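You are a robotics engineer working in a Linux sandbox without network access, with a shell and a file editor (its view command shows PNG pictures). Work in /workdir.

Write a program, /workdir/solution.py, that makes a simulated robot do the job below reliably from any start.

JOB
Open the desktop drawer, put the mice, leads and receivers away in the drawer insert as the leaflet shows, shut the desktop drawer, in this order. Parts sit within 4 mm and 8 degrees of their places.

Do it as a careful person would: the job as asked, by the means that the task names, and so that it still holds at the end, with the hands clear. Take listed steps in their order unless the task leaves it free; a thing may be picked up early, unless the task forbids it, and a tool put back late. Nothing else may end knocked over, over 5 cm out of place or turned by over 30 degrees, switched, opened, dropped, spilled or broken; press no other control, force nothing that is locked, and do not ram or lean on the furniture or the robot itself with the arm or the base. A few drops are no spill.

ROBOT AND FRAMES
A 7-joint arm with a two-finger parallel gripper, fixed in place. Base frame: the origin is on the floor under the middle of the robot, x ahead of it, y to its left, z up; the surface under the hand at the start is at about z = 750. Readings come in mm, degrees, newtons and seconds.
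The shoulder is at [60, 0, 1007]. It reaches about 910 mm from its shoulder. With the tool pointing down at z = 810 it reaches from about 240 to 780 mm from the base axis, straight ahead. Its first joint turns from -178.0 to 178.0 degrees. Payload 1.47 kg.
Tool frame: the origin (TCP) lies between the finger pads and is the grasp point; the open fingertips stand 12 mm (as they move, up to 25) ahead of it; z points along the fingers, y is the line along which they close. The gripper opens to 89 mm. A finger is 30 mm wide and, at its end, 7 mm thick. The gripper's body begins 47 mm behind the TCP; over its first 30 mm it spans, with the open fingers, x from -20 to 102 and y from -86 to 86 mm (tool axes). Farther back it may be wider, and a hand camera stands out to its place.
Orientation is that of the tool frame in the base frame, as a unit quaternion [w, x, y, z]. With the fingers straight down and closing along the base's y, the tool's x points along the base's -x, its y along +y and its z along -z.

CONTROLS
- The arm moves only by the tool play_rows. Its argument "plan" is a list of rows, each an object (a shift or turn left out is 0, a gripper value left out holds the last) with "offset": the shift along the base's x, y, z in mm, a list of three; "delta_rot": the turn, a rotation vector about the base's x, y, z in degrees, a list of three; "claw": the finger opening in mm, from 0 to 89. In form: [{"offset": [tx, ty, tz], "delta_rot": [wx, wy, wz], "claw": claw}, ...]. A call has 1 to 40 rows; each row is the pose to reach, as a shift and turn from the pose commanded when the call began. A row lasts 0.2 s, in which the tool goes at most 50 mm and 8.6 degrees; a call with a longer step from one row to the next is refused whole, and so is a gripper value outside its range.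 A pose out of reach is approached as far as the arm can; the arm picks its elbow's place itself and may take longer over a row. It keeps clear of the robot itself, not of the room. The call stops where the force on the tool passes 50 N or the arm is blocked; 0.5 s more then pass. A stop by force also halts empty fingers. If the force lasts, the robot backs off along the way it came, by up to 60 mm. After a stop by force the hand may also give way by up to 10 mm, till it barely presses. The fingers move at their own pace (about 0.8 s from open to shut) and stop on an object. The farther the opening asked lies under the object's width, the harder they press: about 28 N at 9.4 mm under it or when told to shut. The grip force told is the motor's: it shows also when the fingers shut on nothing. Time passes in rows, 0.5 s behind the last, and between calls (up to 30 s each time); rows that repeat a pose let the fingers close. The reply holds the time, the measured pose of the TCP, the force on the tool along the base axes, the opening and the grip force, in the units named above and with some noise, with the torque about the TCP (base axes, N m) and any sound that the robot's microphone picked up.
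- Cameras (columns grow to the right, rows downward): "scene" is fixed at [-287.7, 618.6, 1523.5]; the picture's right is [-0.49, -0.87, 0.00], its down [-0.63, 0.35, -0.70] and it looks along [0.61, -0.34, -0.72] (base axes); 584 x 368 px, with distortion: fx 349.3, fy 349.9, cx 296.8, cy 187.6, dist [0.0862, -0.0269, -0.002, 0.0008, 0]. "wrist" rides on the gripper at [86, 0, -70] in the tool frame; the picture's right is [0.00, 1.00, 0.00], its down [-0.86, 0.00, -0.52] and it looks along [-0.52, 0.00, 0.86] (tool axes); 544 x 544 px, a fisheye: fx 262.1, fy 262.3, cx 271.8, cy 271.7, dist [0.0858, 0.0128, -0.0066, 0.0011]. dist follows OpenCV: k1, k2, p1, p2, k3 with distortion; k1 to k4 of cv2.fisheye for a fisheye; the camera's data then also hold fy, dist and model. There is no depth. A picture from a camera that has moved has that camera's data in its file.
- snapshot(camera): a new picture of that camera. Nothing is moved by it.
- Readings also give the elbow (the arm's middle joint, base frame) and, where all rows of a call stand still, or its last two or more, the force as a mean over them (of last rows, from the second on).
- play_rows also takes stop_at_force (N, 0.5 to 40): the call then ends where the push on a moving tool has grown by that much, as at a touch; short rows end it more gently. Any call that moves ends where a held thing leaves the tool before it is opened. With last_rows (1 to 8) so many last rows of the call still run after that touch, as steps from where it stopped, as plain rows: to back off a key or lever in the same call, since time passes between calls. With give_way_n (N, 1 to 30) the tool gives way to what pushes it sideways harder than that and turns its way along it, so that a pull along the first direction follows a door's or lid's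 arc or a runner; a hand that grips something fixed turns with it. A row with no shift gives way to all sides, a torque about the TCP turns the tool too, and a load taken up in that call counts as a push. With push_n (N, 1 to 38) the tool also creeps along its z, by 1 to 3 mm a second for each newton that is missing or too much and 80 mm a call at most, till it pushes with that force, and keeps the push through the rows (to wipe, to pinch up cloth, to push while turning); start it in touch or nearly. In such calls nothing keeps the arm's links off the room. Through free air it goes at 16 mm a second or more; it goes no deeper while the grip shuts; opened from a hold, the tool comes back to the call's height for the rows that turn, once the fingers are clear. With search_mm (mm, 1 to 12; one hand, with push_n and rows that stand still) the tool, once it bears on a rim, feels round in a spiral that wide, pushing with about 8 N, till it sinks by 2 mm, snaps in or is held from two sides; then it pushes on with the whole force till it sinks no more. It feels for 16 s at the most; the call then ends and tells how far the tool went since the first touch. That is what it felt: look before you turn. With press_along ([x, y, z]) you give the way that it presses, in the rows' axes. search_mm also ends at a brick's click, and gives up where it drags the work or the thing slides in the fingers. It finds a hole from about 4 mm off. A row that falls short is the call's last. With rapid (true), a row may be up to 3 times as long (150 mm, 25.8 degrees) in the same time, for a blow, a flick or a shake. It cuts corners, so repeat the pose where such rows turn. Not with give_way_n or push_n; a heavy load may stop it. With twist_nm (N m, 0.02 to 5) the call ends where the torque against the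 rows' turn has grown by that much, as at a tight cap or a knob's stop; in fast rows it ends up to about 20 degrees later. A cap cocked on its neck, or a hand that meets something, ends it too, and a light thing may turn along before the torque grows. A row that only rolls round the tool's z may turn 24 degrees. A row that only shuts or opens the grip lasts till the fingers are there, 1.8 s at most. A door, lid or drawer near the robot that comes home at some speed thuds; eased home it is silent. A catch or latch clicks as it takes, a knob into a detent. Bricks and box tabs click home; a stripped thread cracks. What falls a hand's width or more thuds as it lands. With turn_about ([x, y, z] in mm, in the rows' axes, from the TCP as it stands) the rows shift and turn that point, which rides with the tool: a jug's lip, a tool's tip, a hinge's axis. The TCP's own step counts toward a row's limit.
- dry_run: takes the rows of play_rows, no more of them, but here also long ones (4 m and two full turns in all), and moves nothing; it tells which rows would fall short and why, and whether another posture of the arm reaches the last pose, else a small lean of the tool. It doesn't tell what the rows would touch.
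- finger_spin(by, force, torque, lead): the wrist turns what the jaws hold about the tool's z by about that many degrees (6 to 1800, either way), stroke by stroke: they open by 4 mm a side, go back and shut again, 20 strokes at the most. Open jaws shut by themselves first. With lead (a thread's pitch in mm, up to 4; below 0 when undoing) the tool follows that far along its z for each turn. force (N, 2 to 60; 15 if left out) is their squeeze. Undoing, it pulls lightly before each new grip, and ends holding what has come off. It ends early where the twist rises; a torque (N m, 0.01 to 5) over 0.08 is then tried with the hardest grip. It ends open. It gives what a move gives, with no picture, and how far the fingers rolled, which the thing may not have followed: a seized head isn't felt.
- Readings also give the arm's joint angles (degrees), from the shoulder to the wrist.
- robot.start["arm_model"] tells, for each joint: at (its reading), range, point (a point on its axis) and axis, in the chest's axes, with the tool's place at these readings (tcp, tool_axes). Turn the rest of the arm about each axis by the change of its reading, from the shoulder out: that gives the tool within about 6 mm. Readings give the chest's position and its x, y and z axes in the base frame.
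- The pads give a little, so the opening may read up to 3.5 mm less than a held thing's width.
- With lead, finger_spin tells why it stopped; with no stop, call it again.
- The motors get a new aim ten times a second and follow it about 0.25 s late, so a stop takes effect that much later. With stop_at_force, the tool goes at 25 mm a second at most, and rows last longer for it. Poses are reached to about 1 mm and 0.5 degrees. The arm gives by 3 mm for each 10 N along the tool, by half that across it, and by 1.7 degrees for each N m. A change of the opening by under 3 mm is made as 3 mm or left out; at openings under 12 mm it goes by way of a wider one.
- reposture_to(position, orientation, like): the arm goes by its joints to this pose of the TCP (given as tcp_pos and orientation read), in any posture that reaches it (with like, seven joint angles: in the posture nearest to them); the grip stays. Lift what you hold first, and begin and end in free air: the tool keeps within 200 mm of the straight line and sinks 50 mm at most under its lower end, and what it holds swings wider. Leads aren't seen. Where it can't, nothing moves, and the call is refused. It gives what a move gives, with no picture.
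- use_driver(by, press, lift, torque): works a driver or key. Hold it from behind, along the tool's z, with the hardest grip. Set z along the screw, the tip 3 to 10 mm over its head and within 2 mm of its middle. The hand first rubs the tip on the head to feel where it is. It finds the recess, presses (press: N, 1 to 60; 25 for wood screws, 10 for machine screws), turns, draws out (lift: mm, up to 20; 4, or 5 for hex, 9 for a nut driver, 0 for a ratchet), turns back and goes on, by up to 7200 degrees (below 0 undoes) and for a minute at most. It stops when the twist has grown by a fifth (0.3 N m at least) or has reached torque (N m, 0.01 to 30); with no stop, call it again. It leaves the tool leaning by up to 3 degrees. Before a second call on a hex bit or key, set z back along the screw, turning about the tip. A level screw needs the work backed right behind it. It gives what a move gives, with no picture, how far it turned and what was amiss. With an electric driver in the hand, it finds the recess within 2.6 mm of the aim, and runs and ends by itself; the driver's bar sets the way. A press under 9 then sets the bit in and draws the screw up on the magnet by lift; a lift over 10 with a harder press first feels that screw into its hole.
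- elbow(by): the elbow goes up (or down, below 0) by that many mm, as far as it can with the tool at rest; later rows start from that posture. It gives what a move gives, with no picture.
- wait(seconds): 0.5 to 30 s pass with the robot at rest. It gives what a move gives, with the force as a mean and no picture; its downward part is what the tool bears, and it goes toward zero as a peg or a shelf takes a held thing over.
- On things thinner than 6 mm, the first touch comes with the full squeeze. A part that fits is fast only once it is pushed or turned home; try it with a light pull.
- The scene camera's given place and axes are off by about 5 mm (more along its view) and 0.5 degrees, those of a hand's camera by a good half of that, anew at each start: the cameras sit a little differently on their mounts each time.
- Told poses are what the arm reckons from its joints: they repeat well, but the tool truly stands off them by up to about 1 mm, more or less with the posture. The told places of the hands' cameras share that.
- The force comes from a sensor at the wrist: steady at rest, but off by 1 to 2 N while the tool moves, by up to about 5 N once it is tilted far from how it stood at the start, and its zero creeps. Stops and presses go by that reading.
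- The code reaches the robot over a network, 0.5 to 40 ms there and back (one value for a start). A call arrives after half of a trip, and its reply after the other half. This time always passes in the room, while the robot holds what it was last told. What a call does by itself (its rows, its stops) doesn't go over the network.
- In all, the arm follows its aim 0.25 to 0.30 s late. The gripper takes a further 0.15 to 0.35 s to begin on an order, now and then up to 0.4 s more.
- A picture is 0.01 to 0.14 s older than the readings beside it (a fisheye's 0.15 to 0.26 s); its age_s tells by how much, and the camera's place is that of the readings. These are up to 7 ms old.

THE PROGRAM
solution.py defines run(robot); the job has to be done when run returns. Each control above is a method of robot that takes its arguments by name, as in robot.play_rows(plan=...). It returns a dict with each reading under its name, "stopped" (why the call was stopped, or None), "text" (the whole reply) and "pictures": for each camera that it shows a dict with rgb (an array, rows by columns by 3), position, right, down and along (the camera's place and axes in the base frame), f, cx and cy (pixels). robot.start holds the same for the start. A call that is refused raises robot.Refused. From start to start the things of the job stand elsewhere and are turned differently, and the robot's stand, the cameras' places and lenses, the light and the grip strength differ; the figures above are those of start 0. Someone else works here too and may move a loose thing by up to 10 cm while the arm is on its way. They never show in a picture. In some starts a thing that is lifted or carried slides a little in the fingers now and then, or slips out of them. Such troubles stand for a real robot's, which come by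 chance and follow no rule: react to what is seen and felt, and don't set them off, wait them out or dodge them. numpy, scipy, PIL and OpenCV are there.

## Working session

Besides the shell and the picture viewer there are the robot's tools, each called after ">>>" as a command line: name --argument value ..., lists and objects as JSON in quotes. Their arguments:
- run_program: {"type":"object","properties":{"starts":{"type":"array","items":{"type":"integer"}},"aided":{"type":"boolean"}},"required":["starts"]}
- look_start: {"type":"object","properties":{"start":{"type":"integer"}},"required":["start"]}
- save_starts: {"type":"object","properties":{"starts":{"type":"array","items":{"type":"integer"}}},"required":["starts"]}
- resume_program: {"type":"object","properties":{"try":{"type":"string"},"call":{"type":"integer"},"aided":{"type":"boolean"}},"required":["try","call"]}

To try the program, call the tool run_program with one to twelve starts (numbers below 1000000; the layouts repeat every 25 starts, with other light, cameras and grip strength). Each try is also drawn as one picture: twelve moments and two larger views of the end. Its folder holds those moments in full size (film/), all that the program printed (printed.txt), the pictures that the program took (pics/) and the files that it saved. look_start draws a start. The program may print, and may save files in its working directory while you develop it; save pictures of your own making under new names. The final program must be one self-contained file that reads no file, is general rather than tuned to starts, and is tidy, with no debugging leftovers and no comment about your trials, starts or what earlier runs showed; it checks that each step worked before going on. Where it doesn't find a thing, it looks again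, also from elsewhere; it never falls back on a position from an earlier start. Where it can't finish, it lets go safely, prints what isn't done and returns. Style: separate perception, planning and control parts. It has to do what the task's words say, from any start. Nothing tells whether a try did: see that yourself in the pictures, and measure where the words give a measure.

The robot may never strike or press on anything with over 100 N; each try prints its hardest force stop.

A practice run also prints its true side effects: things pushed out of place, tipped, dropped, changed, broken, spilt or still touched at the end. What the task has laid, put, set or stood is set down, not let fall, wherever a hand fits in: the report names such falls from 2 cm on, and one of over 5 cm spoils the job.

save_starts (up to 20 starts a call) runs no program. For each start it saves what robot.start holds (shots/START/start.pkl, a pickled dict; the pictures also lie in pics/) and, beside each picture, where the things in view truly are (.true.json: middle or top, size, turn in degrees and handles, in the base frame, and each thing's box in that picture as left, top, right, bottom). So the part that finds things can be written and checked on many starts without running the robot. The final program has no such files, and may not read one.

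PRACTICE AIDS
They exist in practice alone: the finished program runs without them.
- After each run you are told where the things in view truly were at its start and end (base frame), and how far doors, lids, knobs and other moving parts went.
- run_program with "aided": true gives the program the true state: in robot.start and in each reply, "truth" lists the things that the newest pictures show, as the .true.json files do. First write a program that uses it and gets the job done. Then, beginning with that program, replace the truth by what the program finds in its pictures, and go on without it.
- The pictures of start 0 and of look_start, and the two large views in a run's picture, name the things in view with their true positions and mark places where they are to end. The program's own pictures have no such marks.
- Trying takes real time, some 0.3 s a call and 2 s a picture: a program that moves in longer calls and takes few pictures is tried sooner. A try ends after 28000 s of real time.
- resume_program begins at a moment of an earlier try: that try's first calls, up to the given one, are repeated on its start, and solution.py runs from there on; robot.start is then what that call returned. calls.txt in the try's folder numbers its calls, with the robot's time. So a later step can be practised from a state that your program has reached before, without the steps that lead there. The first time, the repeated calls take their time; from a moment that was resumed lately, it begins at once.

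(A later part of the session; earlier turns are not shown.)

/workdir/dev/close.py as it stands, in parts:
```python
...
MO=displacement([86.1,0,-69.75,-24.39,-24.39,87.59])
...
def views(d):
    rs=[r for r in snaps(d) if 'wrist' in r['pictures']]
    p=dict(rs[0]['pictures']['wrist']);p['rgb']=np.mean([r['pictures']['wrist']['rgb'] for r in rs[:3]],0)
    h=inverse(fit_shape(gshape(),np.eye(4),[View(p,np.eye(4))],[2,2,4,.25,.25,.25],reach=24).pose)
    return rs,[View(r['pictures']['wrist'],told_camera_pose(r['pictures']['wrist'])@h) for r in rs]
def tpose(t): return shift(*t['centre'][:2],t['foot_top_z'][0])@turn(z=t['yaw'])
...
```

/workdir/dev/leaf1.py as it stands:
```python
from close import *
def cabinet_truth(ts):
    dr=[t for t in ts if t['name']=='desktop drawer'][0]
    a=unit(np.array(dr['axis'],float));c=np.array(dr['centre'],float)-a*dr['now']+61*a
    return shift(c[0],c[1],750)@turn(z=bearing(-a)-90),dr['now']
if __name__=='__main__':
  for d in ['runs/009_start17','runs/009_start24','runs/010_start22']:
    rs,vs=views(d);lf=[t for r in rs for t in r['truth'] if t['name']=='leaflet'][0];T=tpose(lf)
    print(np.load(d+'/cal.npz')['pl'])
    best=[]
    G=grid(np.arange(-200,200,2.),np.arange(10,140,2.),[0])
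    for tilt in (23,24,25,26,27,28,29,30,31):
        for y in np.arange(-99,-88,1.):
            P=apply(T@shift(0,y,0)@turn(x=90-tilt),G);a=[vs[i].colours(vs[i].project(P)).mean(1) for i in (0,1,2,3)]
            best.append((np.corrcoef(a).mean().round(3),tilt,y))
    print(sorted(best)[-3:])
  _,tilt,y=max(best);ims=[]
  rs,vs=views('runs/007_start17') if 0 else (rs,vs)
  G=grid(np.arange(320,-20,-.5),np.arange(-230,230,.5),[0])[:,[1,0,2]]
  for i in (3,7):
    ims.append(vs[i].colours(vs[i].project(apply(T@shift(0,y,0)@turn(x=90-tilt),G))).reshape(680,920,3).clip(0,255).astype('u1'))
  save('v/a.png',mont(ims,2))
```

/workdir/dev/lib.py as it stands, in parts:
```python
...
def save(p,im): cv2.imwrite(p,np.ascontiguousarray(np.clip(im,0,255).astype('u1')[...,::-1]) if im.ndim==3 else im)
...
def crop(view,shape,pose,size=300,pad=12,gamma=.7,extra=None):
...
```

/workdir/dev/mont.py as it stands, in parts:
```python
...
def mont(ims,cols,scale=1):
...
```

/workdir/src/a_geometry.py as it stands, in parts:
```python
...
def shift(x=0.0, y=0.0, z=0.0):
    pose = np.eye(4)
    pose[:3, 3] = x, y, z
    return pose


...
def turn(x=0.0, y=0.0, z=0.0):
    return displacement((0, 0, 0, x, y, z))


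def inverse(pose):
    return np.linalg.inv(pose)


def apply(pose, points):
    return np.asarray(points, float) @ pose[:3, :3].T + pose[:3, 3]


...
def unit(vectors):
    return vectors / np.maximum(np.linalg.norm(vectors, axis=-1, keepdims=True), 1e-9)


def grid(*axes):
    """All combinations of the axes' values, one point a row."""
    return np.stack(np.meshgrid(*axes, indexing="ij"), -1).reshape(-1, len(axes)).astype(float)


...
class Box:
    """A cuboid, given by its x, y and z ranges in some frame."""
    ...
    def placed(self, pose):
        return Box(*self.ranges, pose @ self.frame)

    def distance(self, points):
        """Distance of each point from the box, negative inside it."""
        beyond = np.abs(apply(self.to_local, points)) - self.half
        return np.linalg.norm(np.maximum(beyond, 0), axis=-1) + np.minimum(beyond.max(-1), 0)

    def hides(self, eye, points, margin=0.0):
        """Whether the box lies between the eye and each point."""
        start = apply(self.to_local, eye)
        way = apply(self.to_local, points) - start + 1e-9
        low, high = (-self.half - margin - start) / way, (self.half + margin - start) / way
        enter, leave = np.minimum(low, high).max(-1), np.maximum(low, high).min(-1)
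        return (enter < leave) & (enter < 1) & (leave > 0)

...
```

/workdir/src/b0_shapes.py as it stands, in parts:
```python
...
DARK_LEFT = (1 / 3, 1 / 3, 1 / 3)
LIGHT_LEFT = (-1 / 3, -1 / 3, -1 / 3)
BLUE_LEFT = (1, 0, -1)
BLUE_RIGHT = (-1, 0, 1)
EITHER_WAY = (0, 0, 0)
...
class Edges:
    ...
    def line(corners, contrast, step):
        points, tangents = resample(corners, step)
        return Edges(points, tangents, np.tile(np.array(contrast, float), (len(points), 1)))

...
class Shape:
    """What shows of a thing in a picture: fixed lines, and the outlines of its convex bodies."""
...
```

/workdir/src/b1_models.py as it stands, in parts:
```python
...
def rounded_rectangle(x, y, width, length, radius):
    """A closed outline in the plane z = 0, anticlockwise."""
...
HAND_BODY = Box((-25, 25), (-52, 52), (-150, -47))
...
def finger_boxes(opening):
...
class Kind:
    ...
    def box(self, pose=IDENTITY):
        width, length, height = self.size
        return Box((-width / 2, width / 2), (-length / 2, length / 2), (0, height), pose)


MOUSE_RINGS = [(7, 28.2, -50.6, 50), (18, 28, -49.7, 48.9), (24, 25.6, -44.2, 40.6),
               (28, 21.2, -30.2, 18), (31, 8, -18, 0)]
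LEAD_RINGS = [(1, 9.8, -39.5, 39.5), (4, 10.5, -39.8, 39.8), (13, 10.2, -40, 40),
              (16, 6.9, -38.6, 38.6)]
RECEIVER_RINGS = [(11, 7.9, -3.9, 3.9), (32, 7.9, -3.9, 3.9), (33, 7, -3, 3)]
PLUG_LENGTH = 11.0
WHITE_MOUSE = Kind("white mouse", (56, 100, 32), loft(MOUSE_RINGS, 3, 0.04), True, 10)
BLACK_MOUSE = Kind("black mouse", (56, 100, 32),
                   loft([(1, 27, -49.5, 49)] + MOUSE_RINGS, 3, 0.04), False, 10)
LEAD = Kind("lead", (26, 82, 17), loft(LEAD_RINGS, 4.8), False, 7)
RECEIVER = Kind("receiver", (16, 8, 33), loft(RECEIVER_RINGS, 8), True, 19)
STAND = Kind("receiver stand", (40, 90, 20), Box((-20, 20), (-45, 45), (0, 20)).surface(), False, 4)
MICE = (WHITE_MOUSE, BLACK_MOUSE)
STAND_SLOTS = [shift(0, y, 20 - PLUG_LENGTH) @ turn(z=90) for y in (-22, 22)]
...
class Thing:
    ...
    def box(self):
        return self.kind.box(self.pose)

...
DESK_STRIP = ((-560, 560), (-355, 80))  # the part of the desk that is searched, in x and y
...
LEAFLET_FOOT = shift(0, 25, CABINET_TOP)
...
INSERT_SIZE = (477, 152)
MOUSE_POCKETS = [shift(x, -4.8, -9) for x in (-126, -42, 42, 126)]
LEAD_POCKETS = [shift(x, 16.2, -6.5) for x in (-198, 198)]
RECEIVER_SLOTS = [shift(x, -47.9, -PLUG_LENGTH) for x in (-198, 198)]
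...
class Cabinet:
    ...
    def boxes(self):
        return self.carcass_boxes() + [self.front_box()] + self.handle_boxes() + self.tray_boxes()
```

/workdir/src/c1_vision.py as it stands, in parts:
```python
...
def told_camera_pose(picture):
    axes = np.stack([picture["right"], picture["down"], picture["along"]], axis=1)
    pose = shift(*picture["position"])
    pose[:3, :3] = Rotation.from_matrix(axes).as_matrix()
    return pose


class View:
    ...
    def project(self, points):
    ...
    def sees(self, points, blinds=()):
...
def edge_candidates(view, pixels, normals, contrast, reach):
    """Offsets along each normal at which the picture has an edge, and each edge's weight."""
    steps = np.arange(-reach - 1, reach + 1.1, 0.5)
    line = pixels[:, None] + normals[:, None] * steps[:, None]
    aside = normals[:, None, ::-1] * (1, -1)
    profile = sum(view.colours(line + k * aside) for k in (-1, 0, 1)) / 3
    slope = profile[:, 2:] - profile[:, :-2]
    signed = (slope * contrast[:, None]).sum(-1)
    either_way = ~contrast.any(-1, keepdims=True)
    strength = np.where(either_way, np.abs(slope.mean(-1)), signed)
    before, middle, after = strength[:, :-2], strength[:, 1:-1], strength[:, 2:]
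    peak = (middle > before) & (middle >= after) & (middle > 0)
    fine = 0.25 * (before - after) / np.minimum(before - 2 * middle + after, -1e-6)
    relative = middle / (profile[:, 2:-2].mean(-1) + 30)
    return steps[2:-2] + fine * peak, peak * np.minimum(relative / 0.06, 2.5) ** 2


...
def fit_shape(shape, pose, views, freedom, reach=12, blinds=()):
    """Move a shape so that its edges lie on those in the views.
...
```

View /workdir/v/a.png

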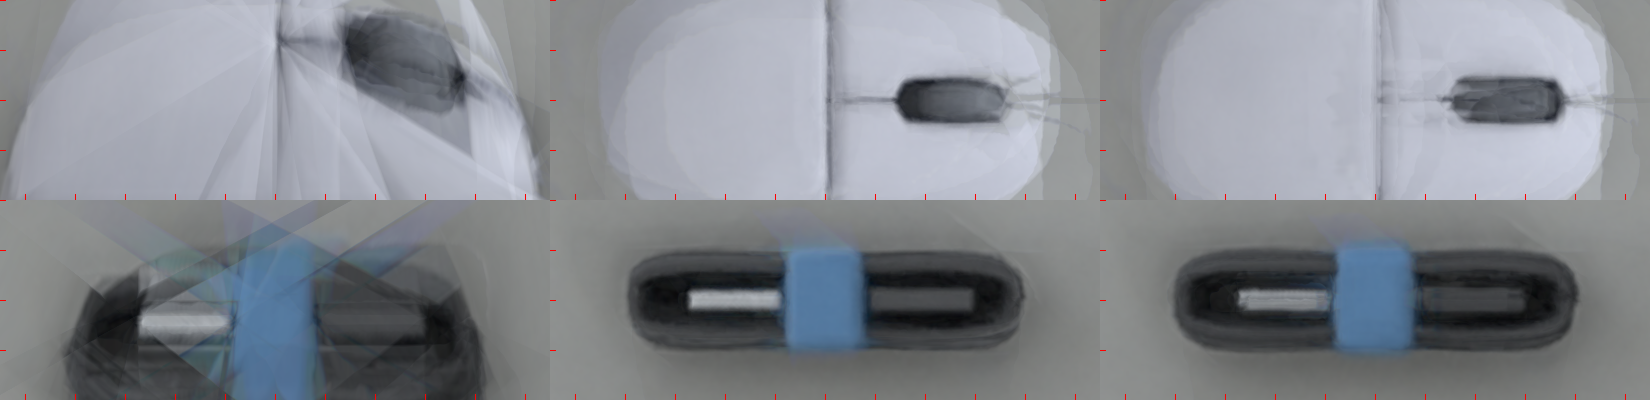

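```bash
cd /workdir && python3 - <<'EOF'
p='src/b1_models.py';s=open(p).read()
s=s.replace("(28, 21.2, -30.2, 18), (31, 8, -18, 0)]","(28, 21.2, -30.2, 18), (31.5, 8, -12, 6)]\nMOUSE_SEAM = [(-18, 0.7, 29.4), (-10, 0.7, 31.3), (0, 0.7, 32), (10, 0.7, 31.3), (18, 0.7, 29.4)]\nMOUSE_WHEEL = [(-4.3, 35, 25.5), (-4.3, 16, 30.5), (4.3, 16, 30.5), (4.3, 35, 25.5)]")
s=s.replace("RECEIVER_RINGS =","LEAD_BAND = [[(8, 7.5, 17), (-8, 7.5, 17)], [(-8, -7.5, 17), (8, -7.5, 17)]]\nLEAD_PLUG = [(0, y, 15.5) for y in range(-25, -11, 2)]  # the silver one\nRECEIVER_RINGS =")
open(p,'w').write(s)
EOF
cat > src/c3_things.py <<'EOF'


# ---- The things

FLAT = np.array([1, 1, 0, 0, 0, 2])  # the freedom of a thing that lies flat on a known surface
END_FOR_END = turn(z=180)


def shape_of(kind, backdrop="desk"):
    """The kind's edges in front of the "desk", the blue "insert" or "anything"."""
    if kind.light:
        contrast = LIGHT_LEFT
    else:
        contrast = {"desk": DARK_LEFT, "insert": BLUE_RIGHT, "anything": EITHER_WAY}[backdrop]
    lines = []
    if kind in MICE:
        lines = [(MOUSE_SEAM, EITHER_WAY), (MOUSE_WHEEL[:2], EITHER_WAY), (MOUSE_WHEEL[2:], EITHER_WAY)]
    elif kind is LEAD:
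        lines = [(edge, BLUE_LEFT) for edge in LEAD_BAND]
    return Shape(lines, [(kind.body, contrast)], step=1.5 if kind is RECEIVER else 3)


def grey_at(view, pose, points):
    return view.colours(view.project(apply(pose, points))).mean(-1)


def blueness(colours):
    return (colours[..., 2] - colours[..., 0]) / (colours.mean(-1) + 15)


def heading_evidence(kind, pose, view):
    """Above 0 where the mouse's wheel or the lead's silver plug is at the end that the pose says."""
    def mark(candidate):
        if kind is LEAD:
            across = np.array(LEAD_PLUG)[:, None] + grid((-1.5, 0, 1.5), [0], [0])
            return grey_at(view, candidate, across).max(1).mean()
        along = np.linspace(MOUSE_WHEEL[0], MOUSE_WHEEL[1], 7) * (0, 1, 1)
        across = grey_at(view, candidate, along[:, None] + grid(np.arange(-9, 9.1, 1.5), [0], [0]))
        profile = across.mean(0)
        return np.abs(profile - np.linspace(profile[0], profile[-1], len(profile))).max() + 3

    if kind not in (*MICE, LEAD) or not view.sees(apply(pose, grid([0], (-25, 25), [kind.size[2]]))).all():
        return 0.0
    return float(np.log((mark(pose) + 1) / (mark(pose @ END_FOR_END) + 1)))


def fit_thing(kind, pose, views, error, backdrop="desk", blinds=(), freedom=FLAT):
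    """Fit a thing whose pose is known to about error mm, and find which way round it lies."""
    nearest = min(np.linalg.norm(view.eye - pose[:3, 3]) / view.focal[0] for view in views)
    reach = int(np.clip(2 * error / nearest, 4, 24))
    shape = shape_of(kind, backdrop)
    fit = fit_shape(shape, pose, views, freedom * error, reach, blinds)
    if sum(heading_evidence(kind, fit.pose, view) for view in views) < -0.1:
        fit = fit_shape(shape, fit.pose @ END_FOR_END, views, freedom * error, reach, blinds)
    return fit


class SurfaceMap:
    """The desk or the insert as one view shows it, drawn from above."""

    STEP = 2.5

    def __init__(self, view, frame, ranges, backdrop, blinds):
        self.view, self.frame, self.backdrop = view, frame, backdrop
        self.origin = np.array(ranges)[:, 0]
        axes = [np.arange(low, high, self.STEP) for low, high in ranges]
        points = apply(frame, grid(*axes, [14])).reshape(*map(len, axes), 3)
        self.seen = view.sees(points, blinds) & (unit(view.eye - points)[..., 2] > 0.55)
        colours = view.colours(view.project(points)).clip(0, 255)
        colours[~self.seen] = np.median(colours[self.seen], axis=0) if self.seen.any() else 128
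        if backdrop == "desk":
            ground = cv2.medianBlur(colours.astype(np.uint8), 81).astype(np.float32)
            tone = np.log((colours.mean(-1) + 5) / (ground.mean(-1) + 5))
            self.light, self.dark = np.clip(tone / 0.3, 0, 1), np.clip(-tone / 0.45, 0, 1)
        else:
            blue = blueness(colours) > np.median(blueness(colours))
            ground = np.median(colours[blue], axis=0) if blue.any() else np.ones(3)
            foreign = np.clip(3 * (0.85 - blueness(colours) / max(blueness(ground), 0.1)), 0, 1)
            bright = colours[..., 0] > 1.2 * ground[2]
            self.light, self.dark = foreign * bright, foreign * ~bright

    def cells(self, points):
        cells = (apply(inverse(self.frame), points)[..., :2] - self.origin) / self.STEP
        return tuple(np.moveaxis(np.clip(cells.round(), 0, np.subtract(self.seen.shape, 1)), -1, 0)
                     .astype(int))

    def patches(self, width, length, light, least):
        """Poses at which a patch of this size stands out from what is around it, best first."""
        seen = self.seen.astype(np.float32)
        strength = ((self.light if light else self.dark) * seen).astype(np.float32)
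        side = np.arange(-26, 27) * self.STEP
        spots, yaws, scores = grid(side, side, [0]), np.arange(0, 180, 15), []
        for yaw in yaws:
            x, y, _ = np.abs(apply(turn(z=-yaw), spots)).T
            beyond = np.maximum(x - width / 2, y - length / 2).reshape(len(side), -1)
            means = []
            for part in (beyond < -2, (beyond > 4) & (beyond < 12)):
                kernel = (part / part.sum()).astype(np.float32)
                share, total = (cv2.filter2D(m, -1, kernel, borderType=cv2.BORDER_CONSTANT)
                                for m in (seen, strength))
                means.append(total / np.maximum(share, 0.8 if not means else 0.3))
            scores.append(means[0] - means[1])
        best = np.max(scores, axis=0)
        peaks = np.argwhere((best == ndimage.maximum_filter(best, 13)) & (best > least))
        return [self.frame @ shift(*(self.origin + peak * self.STEP))
                @ turn(z=yaws[np.argmax([score[tuple(peak)] for score in scores])])
                for peak in sorted(peaks, key=lambda peak: -best[tuple(peak)])[:6]]


def has_marks(kind, pose, views):
    """Whether a lead shows its blue band and a mouse its wheel, in any of the views."""
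    if kind in MICE:
        return max(heading_evidence(kind, pose, view) for view in views) > 0.25
    if kind is LEAD:
        def band(view):
            colours = view.colours(view.project(apply(pose, grid((-6, 0, 6), (-30, 0, 30), [16]))))
            blue = blueness(colours.reshape(3, 3, 3).mean(0))
            return blue[1] - max(blue[0], blue[2])
        return max(map(band, views)) > 0.15
    return True


def overlap(first, second):
    """Whether two things would take up the same room."""
    return first.box.distance(second.middle) < 4 or second.box.distance(first.middle) < 4


def find_things(maps, blinds):
    """All mice, leads and stands that lie flat on the mapped surface."""
    views, backdrop, found = [surface.view for surface in maps], maps[0].backdrop, []
    for kind, width in ((WHITE_MOUSE, 54), (BLACK_MOUSE, 54), (LEAD, 22), (STAND, 40)):
        tried = []
        for surface in maps:
            for pose in surface.patches(width, kind.size[1] - 4, kind.light, 0.35):
                if any(gap(pose, done)[0] < 15 for done in tried):
                    continue
                showing = [m.view for m in maps if m.seen[m.cells(pose[:3, 3])]] or views
                fit = fit_thing(kind, pose, showing, 6, backdrop, blinds)
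                if fit.support > 0.5 and fit.seen > 0.4 and has_marks(kind, fit.pose, showing):
                    tried.append(fit.pose)
                    found.append((fit.support, Thing(kind, fit.pose)))
    things = []
    for _, thing in sorted(found, key=lambda entry: -entry[0]):
        if not any(overlap(thing, other) for other in things):
            things.append(thing)
    return things


def receivers_in(stand, views):
    """The receivers that stand in the slots of the stand."""
    def stands_out(slot, view):
        head = grey_at(view, slot, grid((-4, 0, 4), [0], [31]))
        deck = grey_at(view, stand.pose, grid((-15, 15), (-35, 0, 35), [20]))
        return np.log(np.median(head) / np.median(deck))

    found = []
    for slot in (stand.pose @ slot for slot in STAND_SLOTS):
        head = apply(slot, [(0, 0, 33)])
        showing = [view for view in views if view.sees(head)[0]]
        if showing and stands_out(slot, max(showing, key=lambda v: unit(v.eye - head)[0, 2])) > 0.35:
            found.append(Thing(RECEIVER, slot))
    return found


def insert_shape():
    width, length = INSERT_SIZE
    holes = [rounded_rectangle(*pocket[:2, 3], *size) for pockets, size in
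             ((MOUSE_POCKETS, (61, 105, 20)), (LEAD_POCKETS, (30.4, 86, 7))) for pocket in pockets]
    shape = Shape([(hole, DARK_LEFT) for hole in holes], step=4)
    shape.lines += [Edges.line(rounded_rectangle(*slot[:2, 3], 12.8, 5.2, 0.2), DARK_LEFT, 1.2)
                    for slot in RECEIVER_SLOTS]
    return shape
EOF
cat > dev/t6.py <<'EOF'
from leaf1 import *
NAMES={'white travel mouse':WHITE_MOUSE,'black travel mouse':BLACK_MOUSE,'tied lead':LEAD,'white receiver':RECEIVER,'receiver stand':STAND}
def truth_things(ts):
    out=[]
    for t in ts:
        if t['name'] in NAMES:
            k=NAMES[t['name']];th=Thing(k,tpose(t)@turn(z=-90 if k is STAND else 0))
            if not any(o.kind is k and gap(o.pose,th.pose)[0]<5 for o in out): out.append(th)
    return out
def compare(found,true):
    s=[]
    for t in true:
        c=[f for f in found if f.kind is t.kind and gap(f.pose,t.pose)[0]<25]
        if not c: s.append('MISS '+t.kind.name);continue
        e=vec(inverse(t.pose)@c[0].pose)
        if t.kind in(STAND,RECEIVER): e[5]=(e[5]+90)%180-90
        s.append('%s%s(%.1f %.1f %.0f)'%('FLIP ' if abs(e[5])>30 else '',t.kind.name[0],e[0],e[1],e[5]))
    s+=['EXTRA '+f.kind.name+str(f.pose[:2,3].round()) for f in found if not any(f.kind is t.kind and gap(f.pose,t.pose)[0]<25 for t in true)]
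    return ' '.join(s)
if __name__=='__main__':
  for d in ['runs/009_start17','runs/009_start13','runs/009_start24','runs/010_start22']:
    rs,vs=views(d);ts=[t for r in rs[:16] for t in r['truth']];C,op=cabinet_truth(ts);cab=Cabinet(C,C@LEAFLET_FOOT,op);true=truth_things(ts)
    for v in vs: v.blinds=[b.placed(v.pose@inverse(MO)) for b in finger_boxes(89)+[HAND_BODY]]
    for idx in ((0,14,15),(0,),(14,),(15,),(4,),(7,)):
        t=time.time();maps=[SurfaceMap(vs[i],C,DESK_STRIP,'desk',cab.boxes()) for i in idx];f=find_things(maps,cab.boxes())
        f+=[r for s in f if s.kind is STAND for r in receivers_in(s,[vs[i] for i in idx])]
        print(d[-2:],idx,compare(f,true),round(time.time()-t,1))
EOF
python3 dev/t6.py
```

```text
17 (0, 14, 15) w(-0.3 0.8 -0) w(-0.3 1.3 0) b(0.2 0.2 0) b(0.2 0.9 -0) l(-0.1 0.0 0) MISS receiver l(-0.0 -0.4 -0) r(-6.7 -0.6 -0) MISS receiver stand EXTRA receiver stand[196. 344.] 7.0
17 (0,) w(-0.0 0.7 -0) w(-0.8 2.5 0) b(0.7 0.3 0) b(-0.0 1.2 -1) MISS lead MISS receiver MISS lead MISS receiver MISS receiver stand 1.9
17 (14,) w(-0.4 0.3 0) w(0.0 0.8 0) MISS black mouse MISS black mouse l(0.4 0.5 -0) MISS receiver MISS lead MISS receiver MISS receiver stand 1.8
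17 (15,) w(-0.8 2.1 -0) MISS white mouse b(-0.3 0.1 -0) b(0.4 1.0 -0) l(-0.6 -1.0 0) MISS receiver l(0.2 -1.9 -0) MISS receiver MISS receiver stand EXTRA receiver stand[189. 348.] EXTRA receiver[208. 337.] 1.1
17 (4,) w(-0.2 0.2 -0) MISS white mouse b(0.7 1.2 0) b(-0.2 0.6 -0) l(0.3 0.5 -0) MISS receiver MISS lead MISS receiver MISS receiver stand 1.1
17 (7,) w(-1.1 0.3 -0) w(-1.0 1.4 1) MISS black mouse b(-0.5 -0.1 -0) l(1.4 0.4 -0) MISS receiver MISS lead r(0.9 0.3 0) r(-0.1 1.3 0) 1.2
13 (0, 14, 15) w(0.9 -1.5 1) w(0.3 -0.9 0) b(0.5 1.4 1) b(-0.1 0.4 1) l(0.3 0.7 1) MISS receiver l(0.6 -0.4 1) MISS receiver MISS receiver stand 3.9
13 (0,) w(1.9 -1.9 1) w(0.0 -0.8 0) b(5.1 0.3 -9) b(1.3 -0.2 1) l(-1.1 0.5 -1) MISS receiver l(-6.3 0.3 -13) MISS receiver MISS receiver stand 1.1
13 (14,) w(0.5 -0.9 1) w(0.4 0.2 0) MISS black mouse MISS black mouse l(0.7 0.8 1) MISS receiver FLIP l(0.8 0.9 -179) MISS receiver MISS receiver stand 1.2
13 (15,) MISS white mouse w(0.9 -2.2 1) b(0.6 1.8 1) b(-0.4 0.7 0) MISS lead MISS receiver FLIP l(1.0 -1.5 -179) MISS receiver MISS receiver stand 1.2
13 (4,) MISS white mouse w(0.8 -1.6 1) b(4.7 0.7 -9) MISS black mouse l(0.4 -0.7 0) MISS receiver MISS lead MISS receiver MISS receiver stand 1.3
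13 (7,) w(3.3 -3.2 1) w(-0.3 -1.7 0) MISS black mouse MISS black mouse MISS lead r(1.1 -0.3 3) FLIP l(-6.1 -0.8 169) r(1.7 1.7 3) r(-0.9 1.8 3) 1.5
24 (0, 14, 15) w(-0.5 0.2 0) w(0.9 0.0 1) b(-0.7 -0.6 2) b(-0.5 -1.0 -0) l(-0.4 0.9 0) MISS receiver FLIP l(-4.1 1.1 171) MISS receiver MISS receiver stand 4.9
24 (0,) w(0.5 0.7 -0) w(0.3 -0.4 1) b(-1.2 -0.7 2) b(-0.2 -0.5 -0) MISS lead MISS receiver FLIP l(-7.1 1.3 168) MISS receiver MISS receiver stand 1.3
24 (14,) w(-1.2 -0.0 0) w(1.4 0.6 1) MISS black mouse b(-0.3 -2.4 1) l(-8.5 1.7 -14) MISS receiver FLIP l(-5.0 1.7 170) MISS receiver MISS receiver stand 1.2
24 (15,) MISS white mouse MISS white mouse b(-0.4 -0.6 1) b(-1.0 -0.4 -0) FLIP l(10.1 3.3 -179) MISS receiver l(-0.1 0.8 -0) MISS receiver MISS receiver stand 1.2
24 (4,) MISS white mouse w(0.4 0.1 1) MISS black mouse b(0.0 -1.9 -0) l(-0.3 1.0 -0) r(1.6 2.5 -1) l(-1.0 0.5 -1) r(1.1 1.3 -1) r(-1.5 1.1 -1) 1.2
24 (7,) w(0.1 0.1 0) w(0.6 0.2 1) MISS black mouse MISS black mouse l(-0.6 0.7 0) MISS receiver FLIP l(-7.7 1.4 168) MISS receiver MISS receiver stand 1.2
22 (0, 14, 15) w(-0.6 0.9 -0) w(1.4 -0.4 1) b(-0.1 -2.0 -1) b(-0.4 2.3 0) l(10.6 -0.1 1) MISS receiver l(0.9 -1.2 0) MISS receiver MISS receiver stand 3.9
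22 (0,) w(-0.7 1.1 -1) w(2.4 0.1 1) b(-0.4 -2.7 -1) b(-0.4 2.7 0) l(9.7 0.2 0) MISS receiver l(1.3 -1.3 0) MISS receiver MISS receiver stand 1.2
22 (14,) w(-1.1 -0.0 -2) w(1.1 -0.7 1) MISS black mouse MISS black mouse l(-0.2 -0.8 0) MISS receiver l(12.0 -2.9 -21) MISS receiver MISS receiver stand 1.2
22 (15,) w(0.5 1.0 -0) MISS white mouse b(0.1 -1.7 -1) b(-0.9 2.2 1) MISS lead MISS receiver FLIP l(-9.3 -2.2 -180) MISS receiver MISS receiver stand 1.1
22 (4,) w(-0.5 1.2 -0) MISS white mouse MISS black mouse MISS black mouse MISS lead MISS receiver MISS lead MISS receiver MISS receiver stand 1.2
22 (7,) MISS white mouse MISS white mouse MISS black mouse MISS black mouse FLIP l(0.7 -0.6 -180) r(-0.3 -0.0 -0) MISS lead r(-0.3 1.0 -0) r(-0.7 0.2 -0) 1.1
```

```bash
cd /workdir && cat > dev/t7.py <<'EOF'
from t6 import *
ims=[];cr=[]
for d in ['runs/009_start13','runs/009_start24','runs/010_start22']:
    rs,vs=views(d);ts=[t for r in rs[:16] for t in r['truth']];C,op=cabinet_truth(ts);cab=Cabinet(C,C@LEAFLET_FOOT,op);true=truth_things(ts)
    for v in vs: v.blinds=[b.placed(v.pose@inverse(MO)) for b in finger_boxes(89)+[HAND_BODY]]
    for i in (0,14):
        m=SurfaceMap(vs[i],C,DESK_STRIP,'desk',cab.boxes())
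        ims.append((np.stack([m.light,m.dark,~m.seen*.6],-1)*255).astype('u1').transpose(1,0,2)[::-1].repeat(2,0).repeat(2,1))
    m=SurfaceMap(vs[0],C,DESK_STRIP,'desk',cab.boxes())
    for t in true:
        if t.kind is LEAD:
            ps=m.patches(22,78,False,.2);p=min(ps,key=lambda p:gap(p,t.pose)[0]);f=fit_thing(LEAD,p,[vs[0]],6)
            print(vec(inverse(t.pose)@p),vec(inverse(t.pose)@f.pose),f.support,fit_thing(LEAD,t.pose,[vs[0]],2).support)
            cr.append(crop(vs[0],shape_of(LEAD),f.pose,298))
save('v/a.png',np.vstack([mont(ims,2)[:,:1788],mont(cr,6)]))
EOF
python3 dev/t7.py
```

```text
[-1.82  9.04  0.    0.    0.   -8.  ] [-1.05  0.52  0.    0.    0.   -1.46] 0.682347187486792 0.6726068469244709
[ -8.01   7.15   0.     0.     0.   -14.  ] [ -6.27   0.29   0.     0.     0.   -13.42] 0.5226869791225468 0.8175493248930454
[-58.25  92.12   0.     0.     0.   143.  ] [-58.12  83.93   0.     0.     0.   143.65] 0.5025995379911349 0.8061727430657945
[-10.58   6.89   0.     0.     0.   164.  ] [ -7.1    1.25   0.     0.     0.   167.74] 0.5973256229823949 0.8619785649969292
[16.89  5.01  0.    0.    0.   10.  ] [9.7  0.24 0.   0.   0.   0.24] 0.7656525963251019 0.879491339846224
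[  6.1   -5.94   0.     0.     0.   176.  ] [ 1.35 -1.27  0.    0.    0.    0.06] 0.8557775038778059 0.8480727840668847
```

View /workdir/v/a.png

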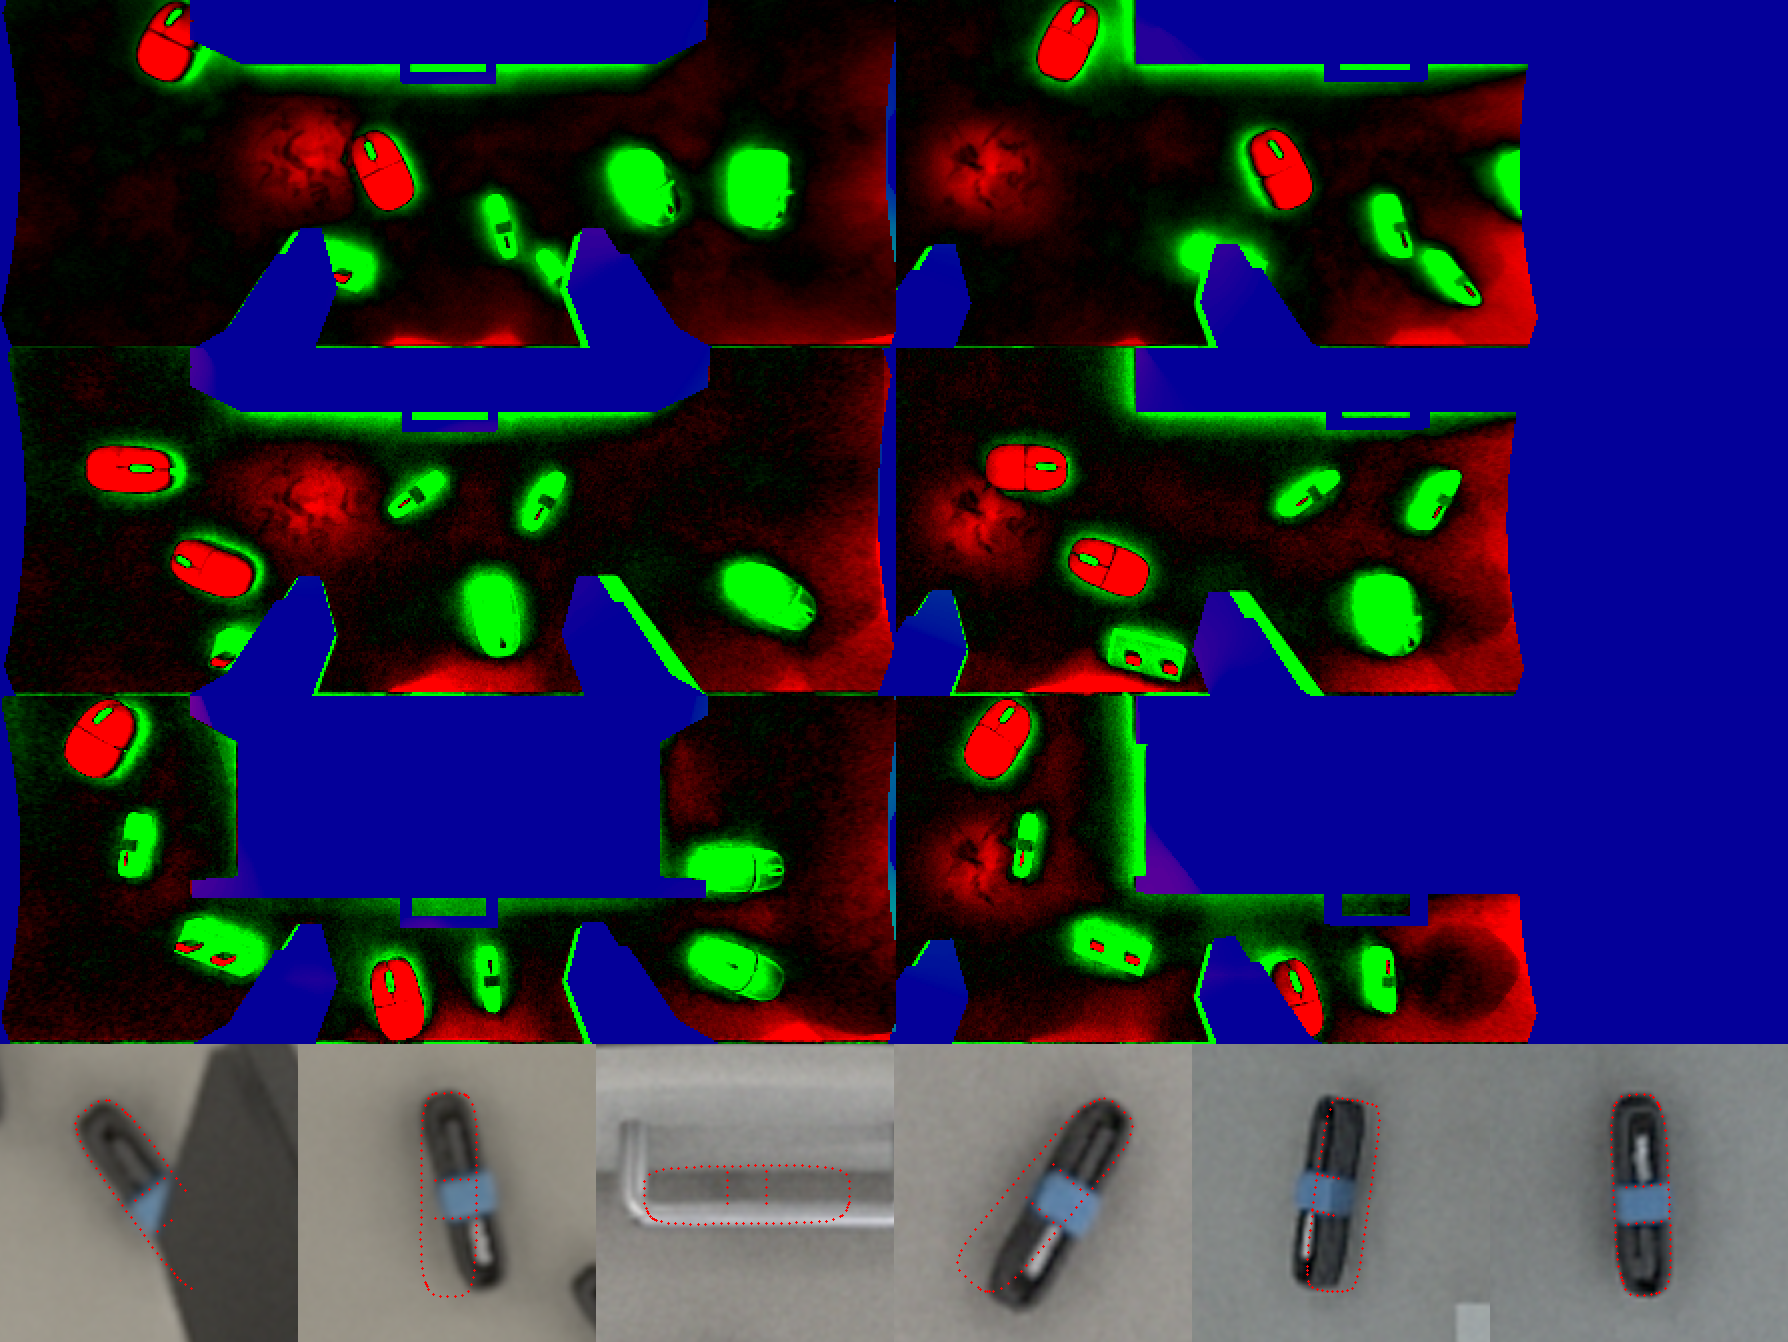

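```bash
cd /workdir && python3 - <<'EOF'
p='src/c3_things.py';s=open(p).read()
s=s.replace('''        contrast = {"desk": DARK_LEFT, "insert": BLUE_RIGHT, "anything": EITHER_WAY}[backdrop]
''','''        contrast = {"desk": MUCH_DARKER_LEFT, "insert": BLUE_RIGHT, "anything": EITHER_WAY}[backdrop]
''')
s=s.replace('''            tone = np.log((colours.mean(-1) + 5) / (ground.mean(-1) + 5))
            self.light, self.dark = np.clip(tone / 0.3, 0, 1), np.clip(-tone / 0.45, 0, 1)
''','''            tone = colours[..., :2].mean(-1) / (ground[..., :2].mean(-1) + 1)
            self.light = np.clip((tone - 1) / 0.35, 0, 1)
            self.dark = np.clip((0.85 - ndimage.grey_opening(tone, 7)) / 0.5, 0, 1)
''')
s=s.replace('''    fit = fit_shape(shape, pose, views, freedom * error, reach, blinds)
''','''    offsets = [(0, 0), (-1, 0), (1, 0), (0, -1), (0, 1)] if error > 4 else [(0, 0)]
    fit = max((fit_shape(shape, pose @ shift(error * x) @ turn(z=1.5 * error * yaw), views,
                         freedom * error, reach, blinds) for x, yaw in offsets),
              key=lambda fit: fit.support)
''')
s=s.replace("kind.light, 0.35)","kind.light, 0.25)")
open(p,'w').write(s)
p='src/b0_shapes.py';s=open(p).read()
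s=s.replace("LIGHT_LEFT =","MUCH_DARKER_LEFT = (0.14, 0.14, 0.14)  # too little weight for the soft rim of a shadow\nLIGHT_LEFT =")
open(p,'w').write(s)
p='src/c1_vision.py';s=open(p).read()
s=s.replace("relative / 0.06, 2.5)","relative / 0.06, 3)")
open(p,'w').write(s)
p='src/a_geometry.py';s=open(p).read()
s=s.replace('''    def distance(self''','''    def grown(self, margin):
        return Box(*(self.ranges + (-margin, margin)), self.frame)

    def distance(self''').replace("def hides(self, eye, points, margin=0.0)","def hides(self, eye, points)").replace("(-self.half - margin - start) / way, (self.half + margin - start) / way","(-self.half - start) / way, (self.half - start) / way")
open(p,'w').write(s)
p='dev/close.py';s=open(p).read()
s=s.replace("told_camera_pose(r['pictures']['wrist'])@h) for r in rs]","told_camera_pose(r['pictures']['wrist'])@h,[b.grown(1).placed(told_camera_pose(r['pictures']['wrist'])@inverse(MO)) for b in finger_boxes(r.get('reading',{}).get('gripper_width',89))+[HAND_BODY]]) for r in rs]")
open(p,'w').write(s)
EOF
sed -i '/for v in vs: v.blinds/d' dev/t6.py dev/t7.py; python3 dev/t6.py
```

```text
17 (0, 14, 15) w(-0.3 0.8 -0) w(-0.3 1.3 0) b(0.2 0.1 0) b(0.1 1.2 -1) l(-0.2 0.0 0) r(0.2 -0.1 0) l(-0.0 -0.4 -0) MISS receiver r(0.7 0.3 0) 14.6
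17 (0,) w(0.0 0.7 -0) w(-0.8 2.4 0) b(0.8 0.2 0) b(-0.1 1.6 -2) l(-0.1 0.5 -0) MISS receiver l(-0.3 -0.2 0) MISS receiver MISS receiver stand 3.1
17 (14,) w(-0.4 0.2 0) w(0.0 0.8 0) MISS black mouse MISS black mouse l(0.4 0.4 -0) r(0.2 -0.1 0) l(0.2 0.4 0) MISS receiver r(0.7 0.3 0) 3.2
17 (15,) w(-0.8 2.1 -0) MISS white mouse b(-0.3 0.0 -0) b(0.5 1.2 -0) l(-0.6 -1.0 0) MISS receiver l(0.2 -1.9 -0) MISS receiver r(0.1 2.3 1) 3.0
17 (4,) w(-0.2 0.2 -0) MISS white mouse b(0.7 1.0 -0) b(-0.1 0.8 -0) l(0.3 0.5 -0) r(-0.2 -0.1 0) l(-0.0 0.3 0) r(-0.6 -0.4 0) r(0.7 -0.1 0) 3.3
17 (7,) w(-1.1 0.3 -0) w(-1.0 1.4 1) MISS black mouse b(-0.5 -0.0 -0) l(1.4 0.3 -0) MISS receiver l(0.8 0.3 0) MISS receiver MISS receiver stand 3.1
13 (0, 14, 15) w(0.9 -1.5 1) w(0.3 -0.9 0) b(0.3 1.5 1) b(-0.3 0.4 1) l(0.6 0.4 2) r(1.6 -1.1 0) l(0.6 -0.3 1) r(2.3 -1.1 0) r(1.0 2.4 0) 12.7
13 (0,) w(1.9 -1.9 1) w(0.0 -0.8 0) MISS black mouse b(1.0 -0.2 1) MISS lead MISS receiver l(0.0 0.0 0) MISS receiver MISS receiver stand 1.9
13 (14,) w(0.5 -0.9 1) w(0.5 0.2 0) MISS black mouse MISS black mouse l(0.7 0.8 1) MISS receiver l(0.8 0.9 1) MISS receiver MISS receiver stand 1.8
13 (15,) MISS white mouse w(0.8 -2.2 1) b(0.2 1.9 1) b(-0.7 0.6 0) MISS lead r(2.4 -1.1 0) l(1.1 -1.5 1) r(3.0 -1.0 0) r(0.9 3.2 0) 2.0
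13 (4,) MISS white mouse w(0.8 -1.6 1) MISS black mouse MISS black mouse l(0.3 -0.8 0) r(1.7 -0.7 0) l(1.1 -0.7 0) r(2.4 -0.8 0) r(0.6 2.6 0) 3.4
13 (7,) w(3.3 -3.2 1) w(-0.3 -1.7 0) MISS black mouse MISS black mouse MISS lead MISS receiver l(-0.3 -0.9 1) MISS receiver MISS receiver stand 2.8
24 (0, 14, 15) w(-0.5 0.2 0) w(1.0 0.0 1) b(-0.8 -0.6 2) b(-0.7 -0.9 -0) l(-0.3 0.9 0) r(0.6 1.9 0) l(-0.5 1.0 -0) r(0.1 1.9 0) r(-1.5 0.1 0) 13.4
24 (0,) w(0.5 0.7 -0) w(0.3 -0.4 1) b(-1.5 -0.5 3) b(-0.5 -0.5 -0) l(-0.2 0.6 0) MISS receiver l(-0.9 0.6 -0) MISS receiver MISS receiver stand 3.1
24 (14,) w(-1.2 -0.0 0) w(1.4 0.6 1) MISS black mouse b(-0.4 -2.3 1) l(-1.5 1.1 0) r(0.6 1.9 0) l(-0.2 2.1 -1) r(0.1 1.9 0) r(-1.5 0.1 0) 3.2
24 (15,) MISS white mouse MISS white mouse b(-0.5 -0.6 1) b(-1.0 -0.3 -0) l(1.1 1.4 -0) MISS receiver l(-0.0 0.8 -0) MISS receiver MISS receiver stand 3.0
24 (4,) MISS white mouse w(0.5 0.0 1) MISS black mouse b(-0.2 -1.5 -0) l(-0.2 1.0 -0) r(1.3 1.2 0) l(-0.7 0.7 -0) r(0.9 1.0 0) r(-0.7 0.8 0) 3.3
24 (7,) w(0.1 0.1 0) w(0.6 0.2 1) MISS black mouse MISS black mouse l(-0.6 0.7 0) MISS receiver l(-1.3 1.0 -0) MISS receiver MISS receiver stand 2.8
22 (0, 14, 15) w(-0.6 0.9 -0) w(1.4 -0.4 1) b(0.0 -1.9 -1) b(-0.4 2.2 0) l(0.2 -0.4 0) r(-1.0 -0.1 -0) l(0.9 -1.2 0) r(-1.0 0.6 -0) r(-0.4 -0.5 -0) 12.4
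22 (0,) w(-0.7 1.1 -1) w(2.4 0.1 1) b(-0.3 -2.6 -1) b(-0.4 2.6 0) l(0.9 -0.2 0) r(-0.2 0.1 -0) l(1.3 -1.3 0) r(-0.2 0.9 -0) r(-0.7 0.3 -0) 3.2
22 (14,) w(-1.1 -0.0 -2) w(1.1 -0.7 1) MISS black mouse MISS black mouse l(-0.2 -0.8 0) r(-1.3 -0.3 -0) l(0.9 -0.9 0) r(-1.3 0.5 -0) r(-0.3 -0.9 -0) 3.3
22 (15,) w(0.5 0.9 -0) MISS white mouse b(0.2 -1.7 -1) b(-1.1 2.1 0) MISS lead MISS receiver l(-0.1 -1.3 0) MISS receiver MISS receiver stand 2.9
22 (4,) w(-0.4 0.6 -0) MISS white mouse MISS black mouse MISS black mouse MISS lead r(-0.8 0.0 0) l(1.3 -1.6 0) r(-0.8 1.1 0) r(-0.7 -0.3 0) 3.0
22 (7,) MISS white mouse MISS white mouse MISS black mouse MISS black mouse l(0.8 -0.6 0) r(-0.4 0.3 -0) MISS lead r(-0.4 1.2 -0) r(-0.9 0.1 -0) 2.7
```

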